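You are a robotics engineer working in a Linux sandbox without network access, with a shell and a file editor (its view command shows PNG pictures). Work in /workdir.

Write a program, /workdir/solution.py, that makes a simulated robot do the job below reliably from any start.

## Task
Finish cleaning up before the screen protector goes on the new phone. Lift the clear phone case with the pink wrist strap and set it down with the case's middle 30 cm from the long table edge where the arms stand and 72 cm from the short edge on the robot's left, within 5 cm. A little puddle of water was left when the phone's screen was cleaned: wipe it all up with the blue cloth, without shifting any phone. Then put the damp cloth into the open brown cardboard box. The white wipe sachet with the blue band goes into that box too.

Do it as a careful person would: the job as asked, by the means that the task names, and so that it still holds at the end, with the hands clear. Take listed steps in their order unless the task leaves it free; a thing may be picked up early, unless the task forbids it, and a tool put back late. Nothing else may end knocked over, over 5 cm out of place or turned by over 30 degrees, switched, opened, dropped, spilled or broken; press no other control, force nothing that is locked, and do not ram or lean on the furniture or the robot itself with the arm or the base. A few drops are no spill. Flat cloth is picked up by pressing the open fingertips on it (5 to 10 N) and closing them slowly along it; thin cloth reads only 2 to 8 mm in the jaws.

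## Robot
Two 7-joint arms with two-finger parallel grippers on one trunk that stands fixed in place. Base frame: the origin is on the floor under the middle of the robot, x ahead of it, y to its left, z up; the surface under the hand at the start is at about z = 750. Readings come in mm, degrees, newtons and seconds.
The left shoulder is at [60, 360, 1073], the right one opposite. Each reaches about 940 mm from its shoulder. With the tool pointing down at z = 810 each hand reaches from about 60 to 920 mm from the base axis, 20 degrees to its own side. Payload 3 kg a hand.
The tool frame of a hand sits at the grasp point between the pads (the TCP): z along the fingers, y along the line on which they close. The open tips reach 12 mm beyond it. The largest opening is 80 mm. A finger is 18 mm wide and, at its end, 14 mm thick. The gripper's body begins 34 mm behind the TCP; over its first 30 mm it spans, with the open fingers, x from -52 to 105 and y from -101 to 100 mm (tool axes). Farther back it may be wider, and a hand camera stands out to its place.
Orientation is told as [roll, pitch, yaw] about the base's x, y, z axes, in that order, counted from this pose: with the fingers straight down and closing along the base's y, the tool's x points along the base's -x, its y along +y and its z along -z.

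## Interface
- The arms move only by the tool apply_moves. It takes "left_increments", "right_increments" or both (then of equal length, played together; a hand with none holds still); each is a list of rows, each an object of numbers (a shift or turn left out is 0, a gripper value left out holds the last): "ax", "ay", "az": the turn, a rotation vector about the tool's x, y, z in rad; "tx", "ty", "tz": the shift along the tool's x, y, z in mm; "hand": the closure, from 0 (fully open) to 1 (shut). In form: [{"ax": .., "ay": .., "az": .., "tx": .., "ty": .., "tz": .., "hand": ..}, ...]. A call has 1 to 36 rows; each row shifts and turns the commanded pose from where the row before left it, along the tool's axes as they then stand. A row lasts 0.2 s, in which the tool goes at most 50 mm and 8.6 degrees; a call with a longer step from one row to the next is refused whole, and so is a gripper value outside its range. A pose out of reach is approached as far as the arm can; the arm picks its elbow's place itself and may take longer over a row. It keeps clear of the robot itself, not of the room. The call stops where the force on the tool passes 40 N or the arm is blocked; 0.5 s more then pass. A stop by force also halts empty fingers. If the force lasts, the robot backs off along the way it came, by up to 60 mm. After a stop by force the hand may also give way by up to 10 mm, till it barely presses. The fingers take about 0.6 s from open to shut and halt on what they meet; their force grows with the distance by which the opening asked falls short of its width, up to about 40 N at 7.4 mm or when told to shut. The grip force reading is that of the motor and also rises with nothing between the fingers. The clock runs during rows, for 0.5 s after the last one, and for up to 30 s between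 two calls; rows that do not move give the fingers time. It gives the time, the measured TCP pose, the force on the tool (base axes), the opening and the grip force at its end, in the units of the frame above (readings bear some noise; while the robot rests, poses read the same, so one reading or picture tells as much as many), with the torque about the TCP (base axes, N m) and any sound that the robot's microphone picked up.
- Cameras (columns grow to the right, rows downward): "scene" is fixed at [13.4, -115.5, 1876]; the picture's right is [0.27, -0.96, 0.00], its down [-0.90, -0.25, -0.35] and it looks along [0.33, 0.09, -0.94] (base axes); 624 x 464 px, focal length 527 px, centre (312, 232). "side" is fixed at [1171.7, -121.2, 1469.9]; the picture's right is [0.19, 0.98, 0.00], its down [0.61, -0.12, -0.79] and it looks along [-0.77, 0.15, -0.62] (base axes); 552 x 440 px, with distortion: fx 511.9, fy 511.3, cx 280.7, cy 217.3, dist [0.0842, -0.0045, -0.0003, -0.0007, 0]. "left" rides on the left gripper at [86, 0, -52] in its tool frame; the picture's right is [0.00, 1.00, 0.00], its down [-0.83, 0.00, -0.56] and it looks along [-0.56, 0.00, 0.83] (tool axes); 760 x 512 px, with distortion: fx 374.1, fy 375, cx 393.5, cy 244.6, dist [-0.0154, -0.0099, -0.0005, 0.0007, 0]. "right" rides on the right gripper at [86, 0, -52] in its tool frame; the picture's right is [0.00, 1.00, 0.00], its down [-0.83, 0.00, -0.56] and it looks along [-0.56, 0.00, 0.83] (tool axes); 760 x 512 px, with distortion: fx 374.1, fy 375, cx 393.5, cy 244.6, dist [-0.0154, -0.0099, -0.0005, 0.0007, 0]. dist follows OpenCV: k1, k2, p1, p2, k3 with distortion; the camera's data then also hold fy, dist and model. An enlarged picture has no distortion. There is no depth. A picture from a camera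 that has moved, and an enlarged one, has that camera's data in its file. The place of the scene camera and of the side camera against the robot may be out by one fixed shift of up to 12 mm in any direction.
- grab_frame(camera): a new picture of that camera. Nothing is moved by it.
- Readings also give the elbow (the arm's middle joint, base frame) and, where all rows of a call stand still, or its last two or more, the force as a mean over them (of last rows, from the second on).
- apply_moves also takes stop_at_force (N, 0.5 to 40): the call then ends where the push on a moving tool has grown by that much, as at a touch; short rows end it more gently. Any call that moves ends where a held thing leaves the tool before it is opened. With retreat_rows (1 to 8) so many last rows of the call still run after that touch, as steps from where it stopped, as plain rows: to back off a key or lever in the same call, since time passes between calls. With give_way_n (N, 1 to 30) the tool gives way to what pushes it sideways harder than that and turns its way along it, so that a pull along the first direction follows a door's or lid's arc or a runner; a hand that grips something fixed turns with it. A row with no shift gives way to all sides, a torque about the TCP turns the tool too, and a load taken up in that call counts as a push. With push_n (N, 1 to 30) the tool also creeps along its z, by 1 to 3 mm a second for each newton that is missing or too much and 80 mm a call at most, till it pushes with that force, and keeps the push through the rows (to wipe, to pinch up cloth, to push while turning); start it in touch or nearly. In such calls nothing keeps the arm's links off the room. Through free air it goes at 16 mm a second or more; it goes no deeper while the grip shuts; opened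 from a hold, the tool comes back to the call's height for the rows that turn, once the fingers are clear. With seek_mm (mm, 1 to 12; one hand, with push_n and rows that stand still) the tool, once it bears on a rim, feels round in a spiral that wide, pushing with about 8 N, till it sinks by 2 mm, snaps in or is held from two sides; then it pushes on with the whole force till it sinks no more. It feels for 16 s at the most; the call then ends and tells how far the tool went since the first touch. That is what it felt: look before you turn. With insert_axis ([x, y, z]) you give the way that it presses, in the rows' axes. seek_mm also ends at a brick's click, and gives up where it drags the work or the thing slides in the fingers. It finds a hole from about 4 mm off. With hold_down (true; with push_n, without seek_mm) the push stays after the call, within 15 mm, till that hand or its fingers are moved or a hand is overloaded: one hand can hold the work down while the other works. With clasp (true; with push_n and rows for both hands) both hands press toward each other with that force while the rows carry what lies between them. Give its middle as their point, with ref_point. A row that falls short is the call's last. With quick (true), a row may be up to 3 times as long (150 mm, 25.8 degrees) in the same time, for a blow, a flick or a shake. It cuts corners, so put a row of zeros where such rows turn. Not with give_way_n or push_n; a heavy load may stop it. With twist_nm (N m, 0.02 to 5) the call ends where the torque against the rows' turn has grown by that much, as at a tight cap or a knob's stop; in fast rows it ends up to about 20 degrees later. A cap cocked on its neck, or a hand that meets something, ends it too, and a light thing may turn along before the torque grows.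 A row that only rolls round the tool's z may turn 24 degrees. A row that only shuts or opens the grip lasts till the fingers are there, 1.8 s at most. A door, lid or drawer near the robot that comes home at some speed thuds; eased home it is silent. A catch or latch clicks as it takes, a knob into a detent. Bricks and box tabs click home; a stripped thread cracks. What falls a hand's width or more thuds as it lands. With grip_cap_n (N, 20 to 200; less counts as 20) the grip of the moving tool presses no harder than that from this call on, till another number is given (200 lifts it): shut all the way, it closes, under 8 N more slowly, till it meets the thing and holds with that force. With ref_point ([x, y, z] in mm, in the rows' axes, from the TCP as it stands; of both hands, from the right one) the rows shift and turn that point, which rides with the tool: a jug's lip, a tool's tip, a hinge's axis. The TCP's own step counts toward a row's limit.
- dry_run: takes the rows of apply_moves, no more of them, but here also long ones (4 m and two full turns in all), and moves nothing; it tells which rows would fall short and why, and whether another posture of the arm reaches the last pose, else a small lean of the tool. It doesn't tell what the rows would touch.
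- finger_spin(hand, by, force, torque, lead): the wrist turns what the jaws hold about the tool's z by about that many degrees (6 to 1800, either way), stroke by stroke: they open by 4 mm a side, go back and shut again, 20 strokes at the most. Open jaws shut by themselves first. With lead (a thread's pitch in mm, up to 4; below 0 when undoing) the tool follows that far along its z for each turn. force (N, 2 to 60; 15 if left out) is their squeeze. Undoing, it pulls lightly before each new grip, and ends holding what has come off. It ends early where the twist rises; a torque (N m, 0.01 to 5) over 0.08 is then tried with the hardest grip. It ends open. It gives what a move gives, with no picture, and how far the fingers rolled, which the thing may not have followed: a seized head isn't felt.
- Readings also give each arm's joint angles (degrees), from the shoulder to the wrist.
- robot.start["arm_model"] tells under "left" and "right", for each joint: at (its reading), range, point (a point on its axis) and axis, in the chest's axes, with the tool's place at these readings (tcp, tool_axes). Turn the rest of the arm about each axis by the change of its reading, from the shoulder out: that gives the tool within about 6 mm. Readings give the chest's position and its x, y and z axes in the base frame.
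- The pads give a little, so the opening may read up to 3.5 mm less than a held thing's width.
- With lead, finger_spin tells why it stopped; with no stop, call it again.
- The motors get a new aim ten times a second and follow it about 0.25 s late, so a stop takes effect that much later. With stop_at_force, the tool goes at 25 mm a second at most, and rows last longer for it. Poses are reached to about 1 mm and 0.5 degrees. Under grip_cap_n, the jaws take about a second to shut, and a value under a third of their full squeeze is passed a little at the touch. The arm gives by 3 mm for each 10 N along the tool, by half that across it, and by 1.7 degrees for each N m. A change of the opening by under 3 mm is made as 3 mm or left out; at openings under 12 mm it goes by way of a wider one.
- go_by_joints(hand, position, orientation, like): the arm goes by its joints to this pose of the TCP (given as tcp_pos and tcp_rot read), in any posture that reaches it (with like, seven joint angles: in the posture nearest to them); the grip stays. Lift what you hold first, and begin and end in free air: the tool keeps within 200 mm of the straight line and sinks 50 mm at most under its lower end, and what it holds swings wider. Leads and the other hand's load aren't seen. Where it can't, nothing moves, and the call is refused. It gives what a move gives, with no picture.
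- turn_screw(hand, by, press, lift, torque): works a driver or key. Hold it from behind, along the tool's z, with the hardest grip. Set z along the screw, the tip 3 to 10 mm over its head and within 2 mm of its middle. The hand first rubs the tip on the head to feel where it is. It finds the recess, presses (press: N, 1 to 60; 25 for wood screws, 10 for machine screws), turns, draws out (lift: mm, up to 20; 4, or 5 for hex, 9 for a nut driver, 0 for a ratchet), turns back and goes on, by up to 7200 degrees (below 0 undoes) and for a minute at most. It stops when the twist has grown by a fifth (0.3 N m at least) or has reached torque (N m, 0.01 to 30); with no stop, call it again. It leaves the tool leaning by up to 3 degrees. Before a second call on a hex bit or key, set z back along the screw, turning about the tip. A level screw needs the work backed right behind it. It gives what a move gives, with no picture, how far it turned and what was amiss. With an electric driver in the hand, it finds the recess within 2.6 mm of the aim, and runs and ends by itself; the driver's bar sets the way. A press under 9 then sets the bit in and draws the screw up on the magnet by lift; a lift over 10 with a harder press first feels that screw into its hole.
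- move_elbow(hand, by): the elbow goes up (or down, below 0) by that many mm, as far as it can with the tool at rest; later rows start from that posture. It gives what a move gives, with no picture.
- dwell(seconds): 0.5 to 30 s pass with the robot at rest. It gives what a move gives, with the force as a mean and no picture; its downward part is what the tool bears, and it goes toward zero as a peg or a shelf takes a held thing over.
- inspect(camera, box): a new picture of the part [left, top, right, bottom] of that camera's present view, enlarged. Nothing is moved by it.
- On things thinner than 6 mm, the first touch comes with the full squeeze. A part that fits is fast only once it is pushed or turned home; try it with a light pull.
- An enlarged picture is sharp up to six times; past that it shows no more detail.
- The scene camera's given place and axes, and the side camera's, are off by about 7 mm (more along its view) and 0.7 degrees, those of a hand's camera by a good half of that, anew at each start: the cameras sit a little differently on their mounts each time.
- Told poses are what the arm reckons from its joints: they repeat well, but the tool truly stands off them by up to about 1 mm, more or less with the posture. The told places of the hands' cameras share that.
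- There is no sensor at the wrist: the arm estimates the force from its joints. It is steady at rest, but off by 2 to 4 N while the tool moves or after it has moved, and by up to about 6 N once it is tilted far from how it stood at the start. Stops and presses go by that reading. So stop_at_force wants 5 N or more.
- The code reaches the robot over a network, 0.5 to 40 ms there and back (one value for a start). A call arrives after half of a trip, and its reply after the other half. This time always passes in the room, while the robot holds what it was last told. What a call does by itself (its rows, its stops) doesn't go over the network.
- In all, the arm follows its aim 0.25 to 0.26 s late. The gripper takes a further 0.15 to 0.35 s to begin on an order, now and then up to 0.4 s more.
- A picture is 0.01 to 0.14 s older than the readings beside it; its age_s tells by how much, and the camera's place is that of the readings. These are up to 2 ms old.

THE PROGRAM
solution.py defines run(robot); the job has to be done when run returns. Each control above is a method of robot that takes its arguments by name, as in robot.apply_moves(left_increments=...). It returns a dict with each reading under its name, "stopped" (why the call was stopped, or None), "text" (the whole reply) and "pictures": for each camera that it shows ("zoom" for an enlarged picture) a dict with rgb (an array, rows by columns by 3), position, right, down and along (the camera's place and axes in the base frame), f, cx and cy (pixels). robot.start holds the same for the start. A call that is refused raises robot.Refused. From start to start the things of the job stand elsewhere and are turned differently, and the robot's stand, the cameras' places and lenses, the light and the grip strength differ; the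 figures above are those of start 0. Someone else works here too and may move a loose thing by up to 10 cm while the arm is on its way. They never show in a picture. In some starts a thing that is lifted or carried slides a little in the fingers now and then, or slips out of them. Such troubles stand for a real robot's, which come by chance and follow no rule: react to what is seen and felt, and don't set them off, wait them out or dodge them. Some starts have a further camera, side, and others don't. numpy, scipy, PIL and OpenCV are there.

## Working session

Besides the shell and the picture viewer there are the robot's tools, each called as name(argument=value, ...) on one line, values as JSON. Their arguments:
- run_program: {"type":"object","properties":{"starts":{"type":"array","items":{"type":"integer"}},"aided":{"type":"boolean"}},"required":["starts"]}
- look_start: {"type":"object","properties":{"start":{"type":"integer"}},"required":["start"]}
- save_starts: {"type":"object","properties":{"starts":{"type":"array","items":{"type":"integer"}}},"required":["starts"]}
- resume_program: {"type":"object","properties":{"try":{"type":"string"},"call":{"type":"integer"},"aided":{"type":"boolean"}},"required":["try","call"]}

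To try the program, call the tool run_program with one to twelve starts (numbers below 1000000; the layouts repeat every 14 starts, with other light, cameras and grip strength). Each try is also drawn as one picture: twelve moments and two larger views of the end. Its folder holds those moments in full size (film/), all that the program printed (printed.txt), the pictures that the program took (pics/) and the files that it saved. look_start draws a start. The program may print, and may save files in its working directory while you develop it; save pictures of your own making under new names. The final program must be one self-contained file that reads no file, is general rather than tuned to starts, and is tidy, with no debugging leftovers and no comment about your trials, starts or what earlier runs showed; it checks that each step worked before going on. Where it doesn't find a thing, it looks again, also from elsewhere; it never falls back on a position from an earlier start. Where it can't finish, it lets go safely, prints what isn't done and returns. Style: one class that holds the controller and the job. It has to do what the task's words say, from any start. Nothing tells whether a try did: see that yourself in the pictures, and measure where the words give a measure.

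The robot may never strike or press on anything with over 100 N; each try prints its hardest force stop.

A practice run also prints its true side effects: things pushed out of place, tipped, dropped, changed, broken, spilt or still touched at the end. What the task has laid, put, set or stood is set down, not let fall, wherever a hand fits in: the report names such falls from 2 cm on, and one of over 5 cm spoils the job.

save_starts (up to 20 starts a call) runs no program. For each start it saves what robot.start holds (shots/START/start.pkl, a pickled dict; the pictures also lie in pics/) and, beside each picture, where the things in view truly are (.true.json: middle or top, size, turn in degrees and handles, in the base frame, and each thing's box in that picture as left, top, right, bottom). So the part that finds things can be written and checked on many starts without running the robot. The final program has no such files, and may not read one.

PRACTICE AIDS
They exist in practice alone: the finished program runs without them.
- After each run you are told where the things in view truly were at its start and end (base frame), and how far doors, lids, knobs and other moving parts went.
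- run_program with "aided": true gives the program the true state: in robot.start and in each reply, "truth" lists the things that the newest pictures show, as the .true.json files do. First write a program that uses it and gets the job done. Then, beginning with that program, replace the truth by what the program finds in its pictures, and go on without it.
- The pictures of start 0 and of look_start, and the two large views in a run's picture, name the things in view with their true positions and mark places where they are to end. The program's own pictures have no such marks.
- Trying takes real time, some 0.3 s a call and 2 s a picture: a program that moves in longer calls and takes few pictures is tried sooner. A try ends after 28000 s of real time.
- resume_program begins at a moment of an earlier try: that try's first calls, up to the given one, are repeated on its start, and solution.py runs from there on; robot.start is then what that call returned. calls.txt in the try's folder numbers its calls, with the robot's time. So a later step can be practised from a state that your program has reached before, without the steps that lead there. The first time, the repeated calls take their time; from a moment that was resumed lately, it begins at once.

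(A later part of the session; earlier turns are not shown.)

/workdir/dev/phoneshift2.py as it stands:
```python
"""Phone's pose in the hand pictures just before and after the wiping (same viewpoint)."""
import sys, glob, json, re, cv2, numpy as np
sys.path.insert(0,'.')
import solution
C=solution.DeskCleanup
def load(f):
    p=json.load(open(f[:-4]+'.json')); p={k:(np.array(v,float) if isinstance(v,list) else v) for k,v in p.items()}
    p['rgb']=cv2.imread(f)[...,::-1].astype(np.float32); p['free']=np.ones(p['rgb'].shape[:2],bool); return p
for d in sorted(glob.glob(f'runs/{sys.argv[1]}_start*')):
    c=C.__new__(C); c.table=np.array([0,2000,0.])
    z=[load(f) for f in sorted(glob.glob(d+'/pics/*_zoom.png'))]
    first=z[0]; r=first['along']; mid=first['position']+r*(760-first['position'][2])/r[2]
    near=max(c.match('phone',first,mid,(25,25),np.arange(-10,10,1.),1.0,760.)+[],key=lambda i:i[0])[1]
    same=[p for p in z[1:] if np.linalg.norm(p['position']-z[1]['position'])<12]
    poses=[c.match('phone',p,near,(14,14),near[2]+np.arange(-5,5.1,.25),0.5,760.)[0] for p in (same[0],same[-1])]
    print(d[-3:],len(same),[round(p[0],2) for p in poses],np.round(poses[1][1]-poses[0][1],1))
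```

run_program(starts=[910,911,912,913,914,915,916,919,920,921,922,923])

```text
start 910: the program ran to its end; ended at 321 s after 149 calls; force stops 0; side effects: none; picture: runs/061_start910/film.png
truly, at the start (base frame, mm): clear phone case middle [572.0, 334.0, 758.0], turned -133.0 degrees; clear middle patch top [500.0, -270.0, 750.0], turned -90.0 degrees; wet wipe sachet middle [282.0, -119.0, 751.0], turned -116.0 degrees; open cardboard box middle [573.0, -20.0, 815.0], turned -90.0 degrees; microfibre cloth middle [344.0, 318.0, 751.0], its own corners [[262.0, 388.0, 751.0], [274.0, 241.0, 751.0], [421.0, 249.0, 751.0], [409.0, 396.0, 751.0]], 100% lying open; felt squeegee middle [759.0, -185.0, 753.0], turned -78.0 degrees; screen protector middle [536.0, 354.0, 751.0], turned -170.0 degrees; paper sleeve middle [534.0, 369.0, 752.0]; backing film middle [540.0, 355.0, 751.0], turned -170.0 degrees; strap collar middle [647.0, 258.0, 756.0], turned to -0.8 degrees (shut -95.0, open 95.0); fitting tray middle [785.0, -20.0, 756.0], turned -2.0 degrees; wrist strap middle [643.0, 203.0, 754.0]; new phone middle [400.0, 150.0, 755.0], turned -90.0 degrees; silicone phone case middle [800.0, 325.0, 755.0], turned -9.0 degrees; blue phone middle [800.0, 325.0, 755.0], turned -9.0 degrees
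truly, at the end (base frame, mm): clear phone case middle [497.0, -272.0, 756.0], turned 90.0 degrees; clear middle patch top [500.0, -270.0, 750.0], turned -90.0 degrees; wet wipe sachet middle [577.0, -20.0, 777.0], turned -97.0 degrees; open cardboard box middle [573.0, -20.0, 815.0], turned -90.0 degrees; microfibre cloth middle [565.0, -32.0, 764.0], its own corners [[524.0, 17.0, 757.0], [577.0, -89.0, 759.0], [591.0, -107.0, 757.0], [586.0, 6.0, 763.0]], 42% lying open; clear wrapper middle [433.0, -583.0, 752.0]; spare card holder middle [481.0, -691.0, 751.0], turned 96.0 degrees; square card middle [300.0, -608.0, 750.0], turned -80.0 degrees; star card middle [359.0, -513.0, 751.0], turned -90.0 degrees; circle card middle [400.0, -503.0, 750.0], turned -90.0 degrees; triangle card middle [419.0, -481.0, 751.0], turned -54.0 degrees; trapezium card middle [336.0, -491.0, 750.0], turned -86.0 degrees
truly, parts that move: strap collar turns from -95 (shut) to 95 (open) degrees: -0.8 at the start, -1.3 to 95 on the way, 0.1 at the end; strap ring turns from -55 (shut) to 105 (open) degrees: 0.1 at the start, -1.2 to 68.2 on the way, 42.2 at the end; new phone volume up key slides from 0 (shut) to 1 (open) mm: -0 at the start, -0 to -0 on the way, -0 at the end; new phone volume down key slides from 0 (shut) to 1 (open) mm: -0 at the start, -0 to -0 on the way, -0 at the end; new phone power key slides from 0 (shut) to 1 (open) mm: -0 at the start, -0 to -0 on the way, -0 at the end
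Trouble: the sachet has been moved
All done.

start 911: the program ran to its end; ended at 270 s after 126 calls; force stops 0; side effects: none; picture: runs/061_start911/film.png
truly, at the start (base frame, mm): clear phone case middle [572.0, 234.0, 758.0], turned -133.0 degrees; clear middle patch top [500.0, -370.0, 750.0], turned -90.0 degrees; wet wipe sachet middle [259.0, -184.0, 751.0], turned 93.0 degrees; open cardboard box middle [573.0, -120.0, 815.0], turned -90.0 degrees; microfibre cloth middle [344.0, 218.0, 751.0], its own corners [[262.0, 289.0, 751.0], [274.0, 141.0, 751.0], [421.0, 149.0, 751.0], [409.0, 296.0, 751.0]], 100% lying open; strap ring middle [640.0, 175.0, 756.0], turned to 0.1 degrees (shut -55.0, open 105.0); strap collar middle [647.0, 158.0, 756.0], turned to -0.8 degrees (shut -95.0, open 95.0); paper sleeve middle [534.0, 269.0, 752.0]; screen protector middle [536.0, 254.0, 751.0], turned -170.0 degrees; backing film middle [540.0, 255.0, 751.0], turned -170.0 degrees; blue phone middle [800.0, 225.0, 755.0], turned -9.0 degrees; wrist strap middle [643.0, 103.0, 754.0]; silicone phone case middle [800.0, 225.0, 755.0], turned -9.0 degrees; new phone volume up key middle [448.0, 12.0, 756.0], slid to -0.0 (shut 0.0, open 1.0); new phone volume down key middle [433.0, 12.0, 756.0], slid to -0.0 (shut 0.0, open 1.0); new phone power key middle [412.0, 12.0, 756.0], slid to -0.0 (shut 0.0, open 1.0)
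truly, at the end (base frame, mm): clear phone case middle [496.0, -365.0, 756.0], turned -131.0 degrees; clear middle patch top [500.0, -370.0, 750.0], turned -90.0 degrees; wet wipe sachet middle [570.0, -116.0, 779.0], turned 89.0 degrees; open cardboard box middle [573.0, -120.0, 815.0], turned -90.0 degrees; microfibre cloth middle [568.0, -124.0, 765.0], its own corners [[572.0, -66.0, 756.0], [540.0, -166.0, 757.0], [588.0, -176.0, 757.0], [585.0, -77.0, 758.0]], 35% lying open; circle card middle [400.0, -603.0, 750.0], turned -90.0 degrees; clear wrapper middle [433.0, -683.0, 752.0]; triangle card middle [420.0, -581.0, 751.0], turned -54.0 degrees; star card middle [360.0, -613.0, 751.0], turned -90.0 degrees; card holder middle [462.0, -557.0, 752.0], turned -92.0 degrees; trapezium card middle [336.0, -591.0, 750.0], turned -85.0 degrees; square card middle [300.0, -708.0, 750.0], turned -80.0 degrees
truly, parts that move: strap ring turns from -55 (shut) to 105 (open) degrees: 0.1 at the start, -0.4 to 27.5 on the way, 26.8 at the end; strap collar turns from -95 (shut) to 95 (open) degrees: -0.8 at the start, -5.6 to 95 on the way, 0.1 at the end; new phone volume up key slides from 0 (shut) to 1 (open) mm: -0 at the start, -0 to -0 on the way, -0 at the end; new phone volume down key slides from 0 (shut) to 1 (open) mm: -0 at the start, -0 to -0 on the way, -0 at the end; new phone power key slides from 0 (shut) to 1 (open) mm: -0 at the start, -0 to -0 on the way, -0 at the end
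All done.

start 912: the program ran to its end; ended at 439 s after 204 calls; force stops 0; side effects: none; picture: runs/061_start912/film.png
truly, at the start (base frame, mm): clear phone case middle [572.0, 234.0, 758.0], turned -133.0 degrees; clear middle patch top [500.0, -370.0, 750.0], turned -90.0 degrees; wet wipe sachet middle [335.0, -318.0, 751.0], turned -86.0 degrees; open cardboard box middle [536.0, -150.0, 815.0], turned -175.0 degrees; microfibre cloth middle [344.0, 218.0, 751.0], its own corners [[262.0, 288.0, 751.0], [274.0, 141.0, 751.0], [421.0, 149.0, 751.0], [409.0, 296.0, 751.0]], 100% lying open; strap ring middle [640.0, 175.0, 756.0], turned to 0.1 degrees (shut -55.0, open 105.0); strap collar middle [647.0, 158.0, 756.0], turned to -0.8 degrees (shut -95.0, open 95.0); wrist strap middle [643.0, 103.0, 754.0]; blue phone middle [800.0, 225.0, 755.0], turned -9.0 degrees; silicone phone case middle [800.0, 225.0, 755.0], turned -9.0 degrees; screen protector middle [536.0, 254.0, 751.0], turned -170.0 degrees; backing film middle [540.0, 255.0, 751.0], turned -170.0 degrees; paper sleeve middle [534.0, 269.0, 752.0]; dry wipe sachet middle [835.0, 55.0, 751.0], turned -100.0 degrees
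truly, at the end (base frame, mm): clear phone case middle [506.0, -372.0, 756.0], turned -111.0 degrees; clear middle patch top [500.0, -370.0, 750.0], turned -90.0 degrees; wet wipe sachet middle [533.0, -147.0, 781.0], turned -95.0 degrees; open cardboard box middle [536.0, -150.0, 815.0], turned -175.0 degrees; microfibre cloth middle [541.0, -146.0, 765.0], its own corners [[616.0, -113.0, 757.0], [494.0, -101.0, 757.0], [485.0, -156.0, 757.0], [598.0, -167.0, 757.0]], 41% lying open; circle card middle [400.0, -603.0, 750.0], turned -90.0 degrees; clear wrapper middle [433.0, -683.0, 752.0]; triangle card middle [419.0, -581.0, 751.0], turned -54.0 degrees; star card middle [359.0, -613.0, 751.0], turned -90.0 degrees; card holder middle [461.0, -557.0, 752.0], turned -92.0 degrees; trapezium card middle [336.0, -591.0, 750.0], turned -86.0 degrees; square card middle [300.0, -708.0, 750.0], turned -80.0 degrees
truly, parts that move: strap ring turns from -55 (shut) to 105 (open) degrees: 0.1 at the start, -25.6 to 29.3 on the way, 29.3 at the end; strap collar turns from -95 (shut) to 95 (open) degrees: -0.8 at the start, -0.8 to 95 on the way, -0.1 at the end; new phone volume up key slides from 0 (shut) to 1 (open) mm: -0 at the start, -0 to -0 on the way, -0 at the end; new phone volume down key slides from 0 (shut) to 1 (open) mm: -0 at the start, -0 to -0 on the way, -0 at the end; new phone power key slides from 0 (shut) to 1 (open) mm: -0 at the start, -0 to -0 on the way, -0 at the end
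Trouble: the sachet has been moved
Trouble: the left hand does not reach its aim
Trouble: the left hand does not reach its aim
All done.

start 913: the program ran to its end; ended at 334 s after 152 calls; force stops 0; side effects: none; picture: runs/061_start913/film.png
truly, at the start (base frame, mm): clear phone case middle [622.0, 284.0, 758.0], turned -133.0 degrees; clear middle patch top [550.0, -320.0, 750.0], turned -90.0 degrees; wet wipe sachet middle [316.0, -48.0, 751.0], turned -140.0 degrees; open cardboard box middle [601.0, -104.0, 815.0], turned 7.0 degrees; microfibre cloth middle [394.0, 268.0, 751.0], its own corners [[312.0, 338.0, 751.0], [324.0, 191.0, 751.0], [471.0, 199.0, 751.0], [459.0, 346.0, 751.0]], 100% lying open; new phone volume up key middle [498.0, 62.0, 756.0], slid to -0.0 (shut 0.0, open 1.0); new phone volume down key middle [483.0, 62.0, 756.0], slid to -0.0 (shut 0.0, open 1.0); new phone power key middle [462.0, 62.0, 756.0], slid to -0.0 (shut 0.0, open 1.0); paper sleeve middle [584.0, 319.0, 752.0]; screen protector middle [586.0, 304.0, 751.0], turned -170.0 degrees; backing film middle [590.0, 305.0, 751.0], turned -170.0 degrees; new phone middle [450.0, 100.0, 755.0], turned -90.0 degrees
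truly, at the end (base frame, mm): clear phone case middle [542.0, -314.0, 756.0], turned 110.0 degrees; clear middle patch top [550.0, -320.0, 750.0], turned -90.0 degrees; wet wipe sachet middle [603.0, -104.0, 774.0], turned -112.0 degrees; open cardboard box middle [601.0, -104.0, 815.0], turned 7.0 degrees; microfibre cloth middle [612.0, -114.0, 764.0], its own corners [[686.0, -72.0, 757.0], [560.0, -73.0, 757.0], [558.0, -138.0, 757.0], [675.0, -117.0, 757.0]], 40% lying open; clear wrapper middle [483.0, -633.0, 752.0]; star card middle [409.0, -563.0, 751.0], turned -90.0 degrees; square card middle [350.0, -658.0, 750.0], turned -80.0 degrees; circle card middle [450.0, -553.0, 750.0], turned -90.0 degrees; trapezium card middle [386.0, -541.0, 750.0], turned -86.0 degrees; triangle card middle [469.0, -531.0, 751.0], turned -54.0 degrees; card holder middle [511.0, -507.0, 752.0], turned -92.0 degrees
truly, parts that move: new phone volume up key slides from 0 (shut) to 1 (open) mm: -0 at the start, -0 to -0 on the way, -0 at the end; new phone volume down key slides from 0 (shut) to 1 (open) mm: -0 at the start, -0 to -0 on the way, -0 at the end; new phone power key slides from 0 (shut) to 1 (open) mm: -0 at the start, -0 to -0 on the way, -0 at the end; strap collar turns from -95 (shut) to 95 (open) degrees: -0.8 at the start, -3.7 to 94.9 on the way, -0.4 at the end; strap ring turns from -55 (shut) to 105 (open) degrees: 0.1 at the start, -23 to 25.1 on the way, 25.1 at the end
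Trouble: the sachet slipped out of the fingers
All done.

start 914: the program ran to its end; ended at 273 s after 131 calls; force stops 0; side effects: none; picture: runs/061_start914/film.png
truly, at the start (base frame, mm): clear phone case middle [572.0, 284.0, 758.0], turned -133.0 degrees; clear middle patch top [500.0, -320.0, 750.0], turned -90.0 degrees; wet wipe sachet middle [322.0, -94.0, 751.0], turned 175.0 degrees; open cardboard box middle [567.0, -104.0, 815.0], turned -7.0 degrees; microfibre cloth middle [344.0, 268.0, 751.0], its own corners [[262.0, 338.0, 751.0], [274.0, 191.0, 751.0], [421.0, 199.0, 751.0], [409.0, 346.0, 751.0]], 100% lying open; strap ring middle [640.0, 225.0, 756.0], turned to 0.1 degrees (shut -55.0, open 105.0); strap collar middle [647.0, 208.0, 756.0], turned to -0.8 degrees (shut -95.0, open 95.0); screen protector middle [536.0, 304.0, 751.0], turned -170.0 degrees; backing film middle [540.0, 305.0, 751.0], turned -170.0 degrees; paper sleeve middle [534.0, 319.0, 752.0]; wrist strap middle [643.0, 153.0, 754.0]; blue phone middle [800.0, 275.0, 755.0], turned -9.0 degrees; silicone phone case middle [800.0, 275.0, 755.0], turned -9.0 degrees; dry wipe sachet middle [835.0, 105.0, 751.0], turned -100.0 degrees
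truly, at the end (base frame, mm): clear phone case middle [486.0, -302.0, 756.0], turned 70.0 degrees; clear middle patch top [500.0, -320.0, 750.0], turned -90.0 degrees; wet wipe sachet middle [566.0, -102.0, 771.0], turned -160.0 degrees; open cardboard box middle [567.0, -104.0, 815.0], turned -7.0 degrees; microfibre cloth middle [573.0, -112.0, 763.0], its own corners [[634.0, -57.0, 767.0], [514.0, -65.0, 757.0], [510.0, -119.0, 756.0], [636.0, -137.0, 756.0]], 46% lying open; clear wrapper middle [433.0, -633.0, 752.0]; circle card middle [400.0, -553.0, 750.0], turned -90.0 degrees; star card middle [359.0, -563.0, 751.0], turned -90.0 degrees; triangle card middle [419.0, -531.0, 751.0], turned -54.0 degrees; square card middle [300.0, -658.0, 750.0], turned -80.0 degrees; trapezium card middle [336.0, -541.0, 750.0], turned -86.0 degrees; card holder middle [461.0, -507.0, 752.0], turned -92.0 degrees; spare card holder middle [481.0, -741.0, 751.0], turned 96.0 degrees
truly, parts that move: strap ring turns from -55 (shut) to 105 (open) degrees: 0.1 at the start, -0.8 to 74.2 on the way, 40.9 at the end; strap collar turns from -95 (shut) to 95 (open) degrees: -0.8 at the start, -4.6 to 95 on the way, 0.1 at the end; new phone volume up key slides from 0 (shut) to 1 (open) mm: -0 at the start, -0 to -0 on the way, -0 at the end; new phone volume down key slides from 0 (shut) to 1 (open) mm: -0 at the start, -0 to -0 on the way, -0 at the end; new phone power key slides from 0 (shut) to 1 (open) mm: -0 at the start, -0 to -0 on the way, -0 at the end
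All done.

start 915: the program ran to its end; ended at 282 s after 127 calls; force stops 0; side effects: none; picture: runs/061_start915/film.png
truly, at the start (base frame, mm): clear phone case middle [622.0, 334.0, 758.0], turned -133.0 degrees; clear middle patch top [550.0, -270.0, 750.0], turned -90.0 degrees; wet wipe sachet middle [362.0, -218.0, 751.0], turned 89.0 degrees; open cardboard box middle [661.0, 21.0, 815.0], turned -93.0 degrees; microfibre cloth middle [394.0, 318.0, 751.0], its own corners [[312.0, 389.0, 751.0], [324.0, 241.0, 751.0], [471.0, 249.0, 751.0], [459.0, 396.0, 751.0]], 100% lying open; card holder middle [512.0, -457.0, 752.0], turned -92.0 degrees; felt squeegee middle [810.0, -185.0, 753.0], turned -78.0 degrees; new phone middle [450.0, 150.0, 755.0], turned -90.0 degrees
truly, at the end (base frame, mm): clear phone case middle [544.0, -280.0, 756.0], turned 30.0 degrees; clear middle patch top [550.0, -270.0, 750.0], turned -90.0 degrees; wet wipe sachet middle [682.0, 16.0, 763.0], turned 97.0 degrees; open cardboard box middle [661.0, 21.0, 815.0], turned -93.0 degrees; microfibre cloth middle [641.0, 12.0, 765.0], its own corners [[588.0, 33.0, 756.0], [640.0, -41.0, 758.0], [671.0, -61.0, 757.0], [660.0, 35.0, 761.0]], 43% lying open; square card middle [350.0, -608.0, 750.0], turned -80.0 degrees; clear wrapper middle [483.0, -583.0, 752.0]; star card middle [410.0, -513.0, 751.0], turned -90.0 degrees; spare card holder middle [531.0, -691.0, 751.0], turned 97.0 degrees; circle card middle [450.0, -503.0, 750.0], turned -90.0 degrees; trapezium card middle [386.0, -491.0, 750.0], turned -85.0 degrees; triangle card middle [470.0, -481.0, 751.0], turned -54.0 degrees
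truly, parts that move: strap collar turns from -95 (shut) to 95 (open) degrees: -0.8 at the start, -4.3 to 95 on the way, 0.1 at the end; strap ring turns from -55 (shut) to 105 (open) degrees: 0.1 at the start, -11 to 29.4 on the way, 29.4 at the end; new phone volume up key slides from 0 (shut) to 1 (open) mm: -0 at the start, -0 to -0 on the way, -0 at the end; new phone volume down key slides from 0 (shut) to 1 (open) mm: -0 at the start, -0 to -0 on the way, -0 at the end; new phone power key slides from 0 (shut) to 1 (open) mm: -0 at the start, -0 to -0 on the way, -0 at the end
All done.

start 916: the program ran to its end; ended at 344 s after 167 calls; force stops 0; side effects: none; picture: runs/061_start916/film.png
truly, at the start (base frame, mm): clear phone case middle [572.0, 334.0, 758.0], turned -133.0 degrees; clear middle patch top [500.0, -270.0, 750.0], turned -90.0 degrees; wet wipe sachet middle [348.0, -186.0, 751.0], turned -109.0 degrees; open cardboard box middle [561.0, -24.0, 815.0], turned -12.0 degrees; microfibre cloth middle [344.0, 318.0, 751.0], its own corners [[262.0, 389.0, 751.0], [274.0, 241.0, 751.0], [421.0, 249.0, 751.0], [409.0, 396.0, 751.0]], 100% lying open; screen protector middle [536.0, 354.0, 751.0], turned -170.0 degrees; backing film middle [540.0, 355.0, 751.0], turned -170.0 degrees; paper sleeve middle [534.0, 369.0, 752.0]; strap ring middle [640.0, 275.0, 756.0], turned to 0.1 degrees (shut -55.0, open 105.0); strap collar middle [647.0, 258.0, 756.0], turned to -0.8 degrees (shut -95.0, open 95.0); wrist strap middle [643.0, 203.0, 754.0]; new phone middle [400.0, 150.0, 755.0], turned -90.0 degrees; felt squeegee middle [760.0, -185.0, 753.0], turned -78.0 degrees; new phone volume up key middle [448.0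, 112.0, 756.0], slid to -0.0 (shut 0.0, open 1.0); new phone volume down key middle [433.0, 112.0, 756.0], slid to -0.0 (shut 0.0, open 1.0); silicone phone case middle [800.0, 325.0, 755.0], turned -9.0 degrees
truly, at the end (base frame, mm): clear phone case middle [503.0, -274.0, 756.0], turned -90.0 degrees; clear middle patch top [500.0, -270.0, 750.0], turned -90.0 degrees; wet wipe sachet middle [564.0, -33.0, 772.0], turned -73.0 degrees; open cardboard box middle [561.0, -24.0, 815.0], turned -12.0 degrees; microfibre cloth middle [552.0, -12.0, 764.0], its own corners [[591.0, -21.0, 756.0], [500.0, -5.0, 757.0], [473.0, -36.0, 757.0], [613.0, -18.0, 756.0]], 39% lying open; clear wrapper middle [433.0, -583.0, 752.0]; spare card holder middle [481.0, -691.0, 751.0], turned 97.0 degrees; square card middle [300.0, -608.0, 750.0], turned -80.0 degrees; star card middle [360.0, -513.0, 751.0], turned -90.0 degrees; circle card middle [400.0, -503.0, 750.0], turned -90.0 degrees; triangle card middle [420.0, -481.0, 751.0], turned -54.0 degrees; trapezium card middle [336.0, -491.0, 750.0], turned -85.0 degrees
truly, parts that move: strap ring turns from -55 (shut) to 105 (open) degrees: 0.1 at the start, 0.1 to 70.5 on the way, 27.6 at the end; strap collar turns from -95 (shut) to 95 (open) degrees: -0.8 at the start, -4.9 to 91.6 on the way, 0.1 at the end; new phone volume up key slides from 0 (shut) to 1 (open) mm: -0 at the start, -0 to -0 on the way, -0 at the end; new phone volume down key slides from 0 (shut) to 1 (open) mm: -0 at the start, -0 to -0 on the way, -0 at the end; new phone power key slides from 0 (shut) to 1 (open) mm: -0 at the start, -0 to -0 on the way, -0 at the end
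Trouble: the case slipped out of the fingers
All done.

start 919: the program ran to its end; ended at 298 s after 142 calls; force stops 0; side effects: none; picture: runs/061_start919/film.png
truly, at the start (base frame, mm): clear phone case middle [572.0, 234.0, 758.0], turned -133.0 degrees; clear middle patch top [500.0, -370.0, 750.0], turned -90.0 degrees; wet wipe sachet middle [431.0, -66.0, 751.0], turned -8.0 degrees; open cardboard box middle [573.0, -120.0, 815.0], turned -90.0 degrees; microfibre cloth middle [344.0, 218.0, 751.0], its own corners [[262.0, 289.0, 751.0], [274.0, 141.0, 751.0], [421.0, 149.0, 751.0], [409.0, 296.0, 751.0]], 100% lying open; felt squeegee middle [760.0, -285.0, 753.0], turned -78.0 degrees; strap ring middle [640.0, 175.0, 756.0], turned to 0.1 degrees (shut -55.0, open 105.0); strap collar middle [647.0, 158.0, 756.0], turned to -0.8 degrees (shut -95.0, open 95.0); fitting tray middle [785.0, -120.0, 756.0], turned -2.0 degrees; screen protector middle [536.0, 254.0, 751.0], turned -170.0 degrees; backing film middle [540.0, 255.0, 751.0], turned -170.0 degrees; paper sleeve middle [534.0, 269.0, 752.0]; wrist strap middle [643.0, 103.0, 754.0]
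truly, at the end (base frame, mm): clear phone case middle [500.0, -365.0, 756.0], turned -100.0 degrees; clear middle patch top [500.0, -370.0, 750.0], turned -90.0 degrees; wet wipe sachet middle [571.0, -123.0, 779.0], turned -32.0 degrees; open cardboard box middle [573.0, -120.0, 815.0], turned -90.0 degrees; microfibre cloth middle [573.0, -119.0, 765.0], its own corners [[534.0, -64.0, 757.0], [533.0, -160.0, 756.0], [578.0, -183.0, 757.0], [566.0, -53.0, 757.0]], 36% lying open; circle card middle [400.0, -603.0, 750.0], turned -90.0 degrees; clear wrapper middle [433.0, -683.0, 752.0]; triangle card middle [420.0, -581.0, 751.0], turned -54.0 degrees; star card middle [360.0, -613.0, 751.0], turned -90.0 degrees; card holder middle [462.0, -557.0, 752.0], turned -92.0 degrees; trapezium card middle [336.0, -591.0, 750.0], turned -85.0 degrees; square card middle [300.0, -708.0, 750.0], turned -80.0 degrees
truly, parts that move: strap ring turns from -55 (shut) to 105 (open) degrees: 0.1 at the start, -25.2 to 23.8 on the way, 23.8 at the end; strap collar turns from -95 (shut) to 95 (open) degrees: -0.8 at the start, -0.8 to 95 on the way, -0.2 at the end; new phone volume up key slides from 0 (shut) to 1 (open) mm: -0 at the start, -0 to -0 on the way, -0 at the end; new phone volume down key slides from 0 (shut) to 1 (open) mm: -0 at the start, -0 to -0 on the way, -0 at the end; new phone power key slides from 0 (shut) to 1 (open) mm: -0 at the start, -0 to -0 on the way, -0 at the end
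All done.

start 920: the program ran to its end; ended at 355 s after 164 calls; force stops 0; side effects: none; picture: runs/061_start920/film.png
truly, at the start (base frame, mm): clear phone case middle [622.0, 284.0, 758.0], turned -133.0 degrees; clear middle patch top [550.0, -320.0, 750.0], turned -90.0 degrees; wet wipe sachet middle [277.0, 91.0, 751.0], turned 80.0 degrees; open cardboard box middle [513.0, -101.0, 815.0], turned 175.0 degrees; microfibre cloth middle [394.0, 268.0, 751.0], its own corners [[312.0, 338.0, 751.0], [324.0, 191.0, 751.0], [471.0, 199.0, 751.0], [459.0, 346.0, 751.0]], 100% lying open; paper sleeve middle [584.0, 319.0, 752.0]; screen protector middle [586.0, 304.0, 751.0], turned -170.0 degrees; backing film middle [590.0, 305.0, 751.0], turned -170.0 degrees; strap collar middle [697.0, 208.0, 756.0], turned to -0.8 degrees (shut -95.0, open 95.0); wrist strap middle [693.0, 153.0, 754.0]
truly, at the end (base frame, mm): clear phone case middle [526.0, -324.0, 756.0], turned 110.0 degrees; clear middle patch top [550.0, -320.0, 750.0], turned -90.0 degrees; wet wipe sachet middle [512.0, -99.0, 775.0], turned 85.0 degrees; open cardboard box middle [513.0, -101.0, 815.0], turned 175.0 degrees; microfibre cloth middle [509.0, -101.0, 764.0], its own corners [[582.0, -77.0, 757.0], [461.0, -62.0, 756.0], [441.0, -89.0, 757.0], [578.0, -121.0, 759.0]], 36% lying open; clear wrapper middle [483.0, -633.0, 752.0]; star card middle [409.0, -563.0, 751.0], turned -90.0 degrees; square card middle [350.0, -658.0, 750.0], turned -80.0 degrees; circle card middle [450.0, -553.0, 750.0], turned -90.0 degrees; trapezium card middle [386.0, -541.0, 750.0], turned -86.0 degrees; triangle card middle [469.0, -531.0, 751.0], turned -54.0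 degrees; card holder middle [511.0, -507.0, 752.0], turned -92.0 degrees; spare card holder middle [531.0, -741.0, 751.0], turned 96.0 degrees
truly, parts that move: strap collar turns from -95 (shut) to 95 (open) degrees: -0.8 at the start, -13.8 to 94.9 on the way, -0.1 at the end; strap ring turns from -55 (shut) to 105 (open) degrees: 0.1 at the start, 0.1 to 65 on the way, 41.9 at the end; new phone volume down key slides from 0 (shut) to 1 (open) mm: -0 at the start, -0 to -0 on the way, -0 at the end; new phone volume up key slides from 0 (shut) to 1 (open) mm: -0 at the start, -0 to -0 on the way, -0 at the end; new phone power key slides from 0 (shut) to 1 (open) mm: -0 at the start, -0 to -0 on the way, -0 at the end
Trouble: the sachet has been moved
All done.

start 921: the program ran to its end; ended at 400 s after 186 calls; force stops 0; side effects: none; picture: runs/061_start921/film.png
truly, at the start (base frame, mm): clear phone case middle [622.0, 234.0, 758.0], turned -133.0 degrees; clear middle patch top [550.0, -370.0, 750.0], turned -90.0 degrees; wet wipe sachet middle [465.0, -164.0, 751.0], turned 124.0 degrees; open cardboard box middle [623.0, -120.0, 815.0], turned -90.0 degrees; microfibre cloth middle [394.0, 218.0, 751.0], its own corners [[312.0, 288.0, 751.0], [324.0, 141.0, 751.0], [471.0, 149.0, 751.0], [459.0, 296.0, 751.0]], 100% lying open; strap collar middle [697.0, 158.0, 756.0], turned to -0.8 degrees (shut -95.0, open 95.0); wrist strap middle [693.0, 103.0, 754.0]; screen protector middle [586.0, 254.0, 751.0], turned -170.0 degrees; backing film middle [590.0, 255.0, 751.0], turned -170.0 degrees; paper sleeve middle [584.0, 269.0, 752.0]; silicone phone case middle [850.0, 225.0, 755.0], turned -9.0 degrees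; blue phone middle [850.0, 225.0, 755.0], turned -9.0 degrees; new phone volume up key middle [498.0, 12.0, 756.0], slid to -0.0 (shut 0.0, open 1.0); new phone volume down key middle [483.0, 12.0, 756.0], slid to -0.0 (shut 0.0, open 1.0)
truly, at the end (base frame, mm): clear phone case middle [553.0, -370.0, 756.0], turned 60.0 degrees; clear middle patch top [550.0, -370.0, 750.0], turned -90.0 degrees; wet wipe sachet middle [642.0, -133.0, 770.0], turned 76.0 degrees; open cardboard box middle [623.0, -120.0, 815.0], turned -90.0 degrees; microfibre cloth middle [618.0, -120.0, 765.0], its own corners [[625.0, -90.0, 756.0], [614.0, -165.0, 759.0], [647.0, -194.0, 757.0], [657.0, -72.0, 758.0]], 41% lying open; star card middle [409.0, -613.0, 751.0], turned -90.0 degrees; trapezium card middle [386.0, -591.0, 750.0], turned -86.0 degrees; circle card middle [450.0, -603.0, 750.0], turned -90.0 degrees; triangle card middle [469.0, -581.0, 751.0], turned -54.0 degrees; clear wrapper middle [483.0, -683.0, 752.0]; square card middle [350.0, -708.0, 750.0], turned -80.0 degrees; card holder middle [511.0, -557.0, 752.0], turned -92.0 degrees
truly, parts that move: strap collar turns from -95 (shut) to 95 (open) degrees: -0.8 at the start, -3.6 to 95 on the way, 0.1 at the end; new phone volume up key slides from 0 (shut) to 1 (open) mm: -0 at the start, -0 to -0 on the way, -0 at the end; new phone volume down key slides from 0 (shut) to 1 (open) mm: -0 at the start, -0 to -0 on the way, -0 at the end; strap ring turns from -55 (shut) to 105 (open) degrees: 0.1 at the start, -22.1 to 32 on the way, 28.6 at the end; new phone power key slides from 0 (shut) to 1 (open) mm: -0 at the start, -0 to -0 on the way, -0 at the end
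Trouble: the sachet does not show inside the box
Trouble: the sachet was not found
All done.

start 922: the program ran to its end; ended at 314 s after 150 calls; force stops 0; side effects: none; picture: runs/061_start922/film.png
truly, at the start (base frame, mm): clear phone case middle [622.0, 234.0, 758.0], turned -133.0 degrees; clear middle patch top [550.0, -370.0, 750.0], turned -90.0 degrees; wet wipe sachet middle [376.0, -163.0, 751.0], turned -157.0 degrees; open cardboard box middle [595.0, -132.0, 815.0], turned -88.0 degrees; microfibre cloth middle [394.0, 218.0, 751.0], its own corners [[312.0, 288.0, 751.0], [324.0, 141.0, 751.0], [471.0, 149.0, 751.0], [459.0, 296.0, 751.0]], 100% lying open; new phone middle [450.0, 50.0, 755.0], turned -90.0 degrees; screen protector middle [586.0, 254.0, 751.0], turned -170.0 degrees; backing film middle [590.0, 255.0, 751.0], turned -170.0 degrees; paper sleeve middle [584.0, 269.0, 752.0]; strap collar middle [697.0, 158.0, 756.0], turned to -0.8 degrees (shut -95.0, open 95.0); wrist strap middle [693.0, 103.0, 754.0]
truly, at the end (base frame, mm): clear phone case middle [548.0, -375.0, 756.0], turned 120.0 degrees; clear middle patch top [550.0, -370.0, 750.0], turned -90.0 degrees; wet wipe sachet middle [580.0, -143.0, 772.0], turned -120.0 degrees; open cardboard box middle [595.0, -132.0, 815.0], turned -88.0 degrees; microfibre cloth middle [596.0, -137.0, 765.0], its own corners [[541.0, -94.0, 756.0], [597.0, -202.0, 758.0], [618.0, -199.0, 757.0], [585.0, -80.0, 757.0]], 38% lying open; star card middle [409.0, -613.0, 751.0], turned -90.0 degrees; trapezium card middle [386.0, -591.0, 750.0], turned -86.0 degrees; circle card middle [450.0, -603.0, 750.0], turned -90.0 degrees; triangle card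 middle [469.0, -581.0, 751.0], turned -54.0 degrees; clear wrapper middle [483.0, -683.0, 752.0]; square card middle [350.0, -708.0, 750.0], turned -80.0 degrees; card holder middle [511.0, -557.0, 752.0], turned -92.0 degrees; wrist strap middle [409.0, -460.0, 754.0]
truly, parts that move: strap collar turns from -95 (shut) to 95 (open) degrees: -0.8 at the start, -4.4 to 95 on the way, 0.1 at the end; strap ring turns from -55 (shut) to 105 (open) degrees: 0.1 at the start, 0.1 to 51.6 on the way, 39.6 at the end; new phone volume down key slides from 0 (shut) to 1 (open) mm: -0 at the start, -0 to -0 on the way, -0 at the end; new phone volume up key slides from 0 (shut) to 1 (open) mm: -0 at the start, -0 to -0 on the way, -0 at the end; new phone power key slides from 0 (shut) to 1 (open) mm: -0 at the start, -0 to -0 on the way, -0 at the end
All done.

start 923: the program ran to its end; ended at 265 s after 131 calls; force stops 0; side effects: none; picture: runs/061_start923/film.png
truly, at the start (base frame, mm): clear phone case middle [622.0, 334.0, 758.0], turned -133.0 degrees; clear middle patch top [550.0, -270.0, 750.0], turned -90.0 degrees; wet wipe sachet middle [363.0, -49.0, 751.0], turned 151.0 degrees; open cardboard box middle [623.0, -20.0, 815.0], turned -90.0 degrees; microfibre cloth middle [394.0, 318.0, 751.0], its own corners [[312.0, 388.0, 751.0], [324.0, 241.0, 751.0], [471.0, 249.0, 751.0], [459.0, 396.0, 751.0]], 100% lying open; screen protector middle [586.0, 354.0, 751.0], turned -170.0 degrees; backing film middle [590.0, 355.0, 751.0], turned -170.0 degrees; paper sleeve middle [584.0, 369.0, 752.0]; strap ring middle [690.0, 275.0, 756.0], turned to 0.1 degrees (shut -55.0, open 105.0); strap collar middle [697.0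, 258.0, 756.0], turned to -0.8 degrees (shut -95.0, open 95.0); wrist strap middle [693.0, 203.0, 754.0]; felt squeegee middle [809.0, -185.0, 753.0], turned -78.0 degrees; new phone middle [450.0, 150.0, 755.0], turned -90.0 degrees
truly, at the end (base frame, mm): clear phone case middle [548.0, -274.0, 756.0], turned 40.0 degrees; clear middle patch top [550.0, -270.0, 750.0], turned -90.0 degrees; wet wipe sachet middle [611.0, -17.0, 777.0], turned 135.0 degrees; open cardboard box middle [623.0, -20.0, 815.0], turned -90.0 degrees; microfibre cloth middle [629.0, -21.0, 765.0], its own corners [[593.0, 4.0, 757.0], [619.0, -73.0, 757.0], [646.0, -92.0, 757.0], [663.0, 30.0, 758.0]], 39% lying open; square card middle [350.0, -608.0, 750.0], turned -80.0 degrees; clear wrapper middle [483.0, -583.0, 752.0]; star card middle [409.0, -513.0, 751.0], turned -90.0 degrees; spare card holder middle [531.0, -691.0, 751.0], turned 96.0 degrees; circle card middle [450.0, -503.0, 750.0], turned -90.0 degrees; trapezium card middle [386.0, -491.0, 750.0], turned -86.0 degrees; triangle card middle [469.0, -481.0, 751.0], turned -54.0 degrees
truly, parts that move: strap ring turns from -55 (shut) to 105 (open) degrees: 0.1 at the start, -1.5 to 75.1 on the way, 41.8 at the end; strap collar turns from -95 (shut) to 95 (open) degrees: -0.8 at the start, -1.7 to 95 on the way, 0.1 at the end; new phone volume up key slides from 0 (shut) to 1 (open) mm: -0 at the start, -0 to -0 on the way, -0 at the end; new phone volume down key slides from 0 (shut) to 1 (open) mm: -0 at the start, -0 to -0 on the way, -0 at the end; new phone power key slides from 0 (shut) to 1 (open) mm: -0 at the start, -0 to -0 on the way, -0 at the end
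All done.
```

```bash
cd /workdir && cmp solution.py dev/solution_061.py && ls runs | grep 061 && python3 dev/phoneshift2.py 061; for d in runs/061_start*; do echo $d; ls $d/pics | grep zoom | grep png | tail -n 8 | tr '\n' ' '; echo; done
```

```text
061_start910
061_start911
061_start912
061_start913
061_start914
061_start915
061_start916
061_start919
061_start920
061_start921
061_start922
061_start923
910 2 [np.float32(0.33), np.float32(0.37)] [0.  0.  0.2]
911 2 [np.float32(0.62), np.float32(0.63)] [ 0.   0.5 -0.2]
912 2 [np.float32(0.58), np.float32(0.58)] [-0.5  0.5  0. ]
913 2 [np.float32(0.65), np.float32(0.65)] [ 0.   0.  -0.2]
914 2 [np.float32(0.57), np.float32(0.65)] [0.5 0.  0. ]
915 2 [np.float32(0.67), np.float32(0.65)] [0. 0. 0.]
916 2 [np.float32(0.62), np.float32(0.61)] [0. 0. 0.]
919 2 [np.float32(0.42), np.float32(0.49)] [0.  0.5 0. ]
920 3 [np.float32(0.6), np.float32(0.6)] [0. 0. 0.]
921 2 [np.float32(0.58), np.float32(0.6)] [ 0.5  0.  -0.2]
922 2 [np.float32(0.54), np.float32(0.51)] [0. 0. 0.]
923 2 [np.float32(0.54), np.float32(0.54)] [0. 0. 0.]
runs/061_start910
062_zoom.png 093_zoom.png 098_zoom.png 116_zoom.png 120_zoom.png 
runs/061_start911
062_zoom.png 090_zoom.png 109_zoom.png 
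runs/061_start912
061_zoom.png 093_zoom.png 112_zoom.png 
runs/061_start913
062_zoom.png 094_zoom.png 113_zoom.png 
runs/061_start914
063_zoom.png 095_zoom.png 114_zoom.png 
runs/061_start915
062_zoom.png 089_zoom.png 108_zoom.png 
runs/061_start916
105_zoom.png 135_zoom.png 154_zoom.png 158_zoom.png 
runs/061_start919
064_zoom.png 092_zoom.png 096_zoom.png 114_zoom.png 119_zoom.png 
runs/061_start920
061_zoom.png 088_zoom.png 108_zoom.png 115_zoom.png 119_zoom.png 137_zoom.png 
runs/061_start921
090_zoom.png 117_zoom.png 136_zoom.png 
runs/061_start922
088_zoom.png 117_zoom.png 136_zoom.png 
runs/061_start923
062_zoom.png 094_zoom.png 113_zoom.png 117_zoom.png 121_zoom.png 
```

```bash
cd /workdir && cat dev/mont.py; for d in runs/061_start*; do echo "== $d"; cat $d/printed.txt | head -n 20; done
```

```text
import sys, cv2, numpy as np
out, cols, scale = sys.argv[1], int(sys.argv[2]), float(sys.argv[3])
ims=[cv2.imread(f) for f in sys.argv[4:]]
h=max(i.shape[0] for i in ims); w=max(i.shape[1] for i in ims)
o=[]
for f,i in zip(sys.argv[4:],ims):
    c=np.zeros((h,w,3),np.uint8); c[:i.shape[0],:i.shape[1]]=i
    c=cv2.resize(c,None,fx=scale,fy=scale,interpolation=cv2.INTER_AREA if scale<1 else cv2.INTER_CUBIC)
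    p=f.split('/'); cv2.putText(c,(p[-2][-10:]+'/' if len(p)>1 else '')+p[-1][:-4],(4,14),0,0.45,(0,255,255),1); o.append(c)
while len(o)%cols: o.append(o[0]*0)
cv2.imwrite(out,np.vstack([np.hstack(o[i:i+cols]) for i in range(0,len(o),cols)]))
== runs/061_start910
Trouble: the sachet has been moved
All done.
== runs/061_start911
All done.
== runs/061_start912
Trouble: the sachet has been moved
Trouble: the left hand does not reach its aim
Trouble: the left hand does not reach its aim
All done.
== runs/061_start913
Trouble: the sachet slipped out of the fingers
All done.
== runs/061_start914
All done.
== runs/061_start915
All done.
== runs/061_start916
Trouble: the case slipped out of the fingers
All done.
== runs/061_start919
All done.
== runs/061_start920
Trouble: the sachet has been moved
All done.
== runs/061_start921
Trouble: the sachet does not show inside the box
Trouble: the sachet was not found
All done.
== runs/061_start922
All done.
== runs/061_start923
All done.
```

```bash
cd /workdir && python3 dev/mont.py view/m1.png 6 0.4 runs/061_start91[0-5]/pics/*_zoom.png && python3 dev/mont.py view/m2.png 6 0.4 runs/061_start91[69]/pics/*_zoom.png runs/061_start92*/pics/*_zoom.png; cat dev/phoneshift2.py
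```

```text
"""Phone's pose in the hand pictures just before and after the wiping (same viewpoint)."""
import sys, glob, json, re, cv2, numpy as np
sys.path.insert(0,'.')
import solution
C=solution.DeskCleanup
def load(f):
    p=json.load(open(f[:-4]+'.json')); p={k:(np.array(v,float) if isinstance(v,list) else v) for k,v in p.items()}
    p['rgb']=cv2.imread(f)[...,::-1].astype(np.float32); p['free']=np.ones(p['rgb'].shape[:2],bool); return p
for d in sorted(glob.glob(f'runs/{sys.argv[1]}_start*')):
    c=C.__new__(C); c.table=np.array([0,2000,0.])
    z=[load(f) for f in sorted(glob.glob(d+'/pics/*_zoom.png'))]
    first=z[0]; r=first['along']; mid=first['position']+r*(760-first['position'][2])/r[2]
    near=max(c.match('phone',first,mid,(25,25),np.arange(-10,10,1.),1.0,760.)+[],key=lambda i:i[0])[1]
    same=[p for p in z[1:] if np.linalg.norm(p['position']-z[1]['position'])<12]
    poses=[c.match('phone',p,near,(14,14),near[2]+np.arange(-5,5.1,.25),0.5,760.)[0] for p in (same[0],same[-1])]
    print(d[-3:],len(same),[round(p[0],2) for p in poses],np.round(poses[1][1]-poses[0][1],1))
```

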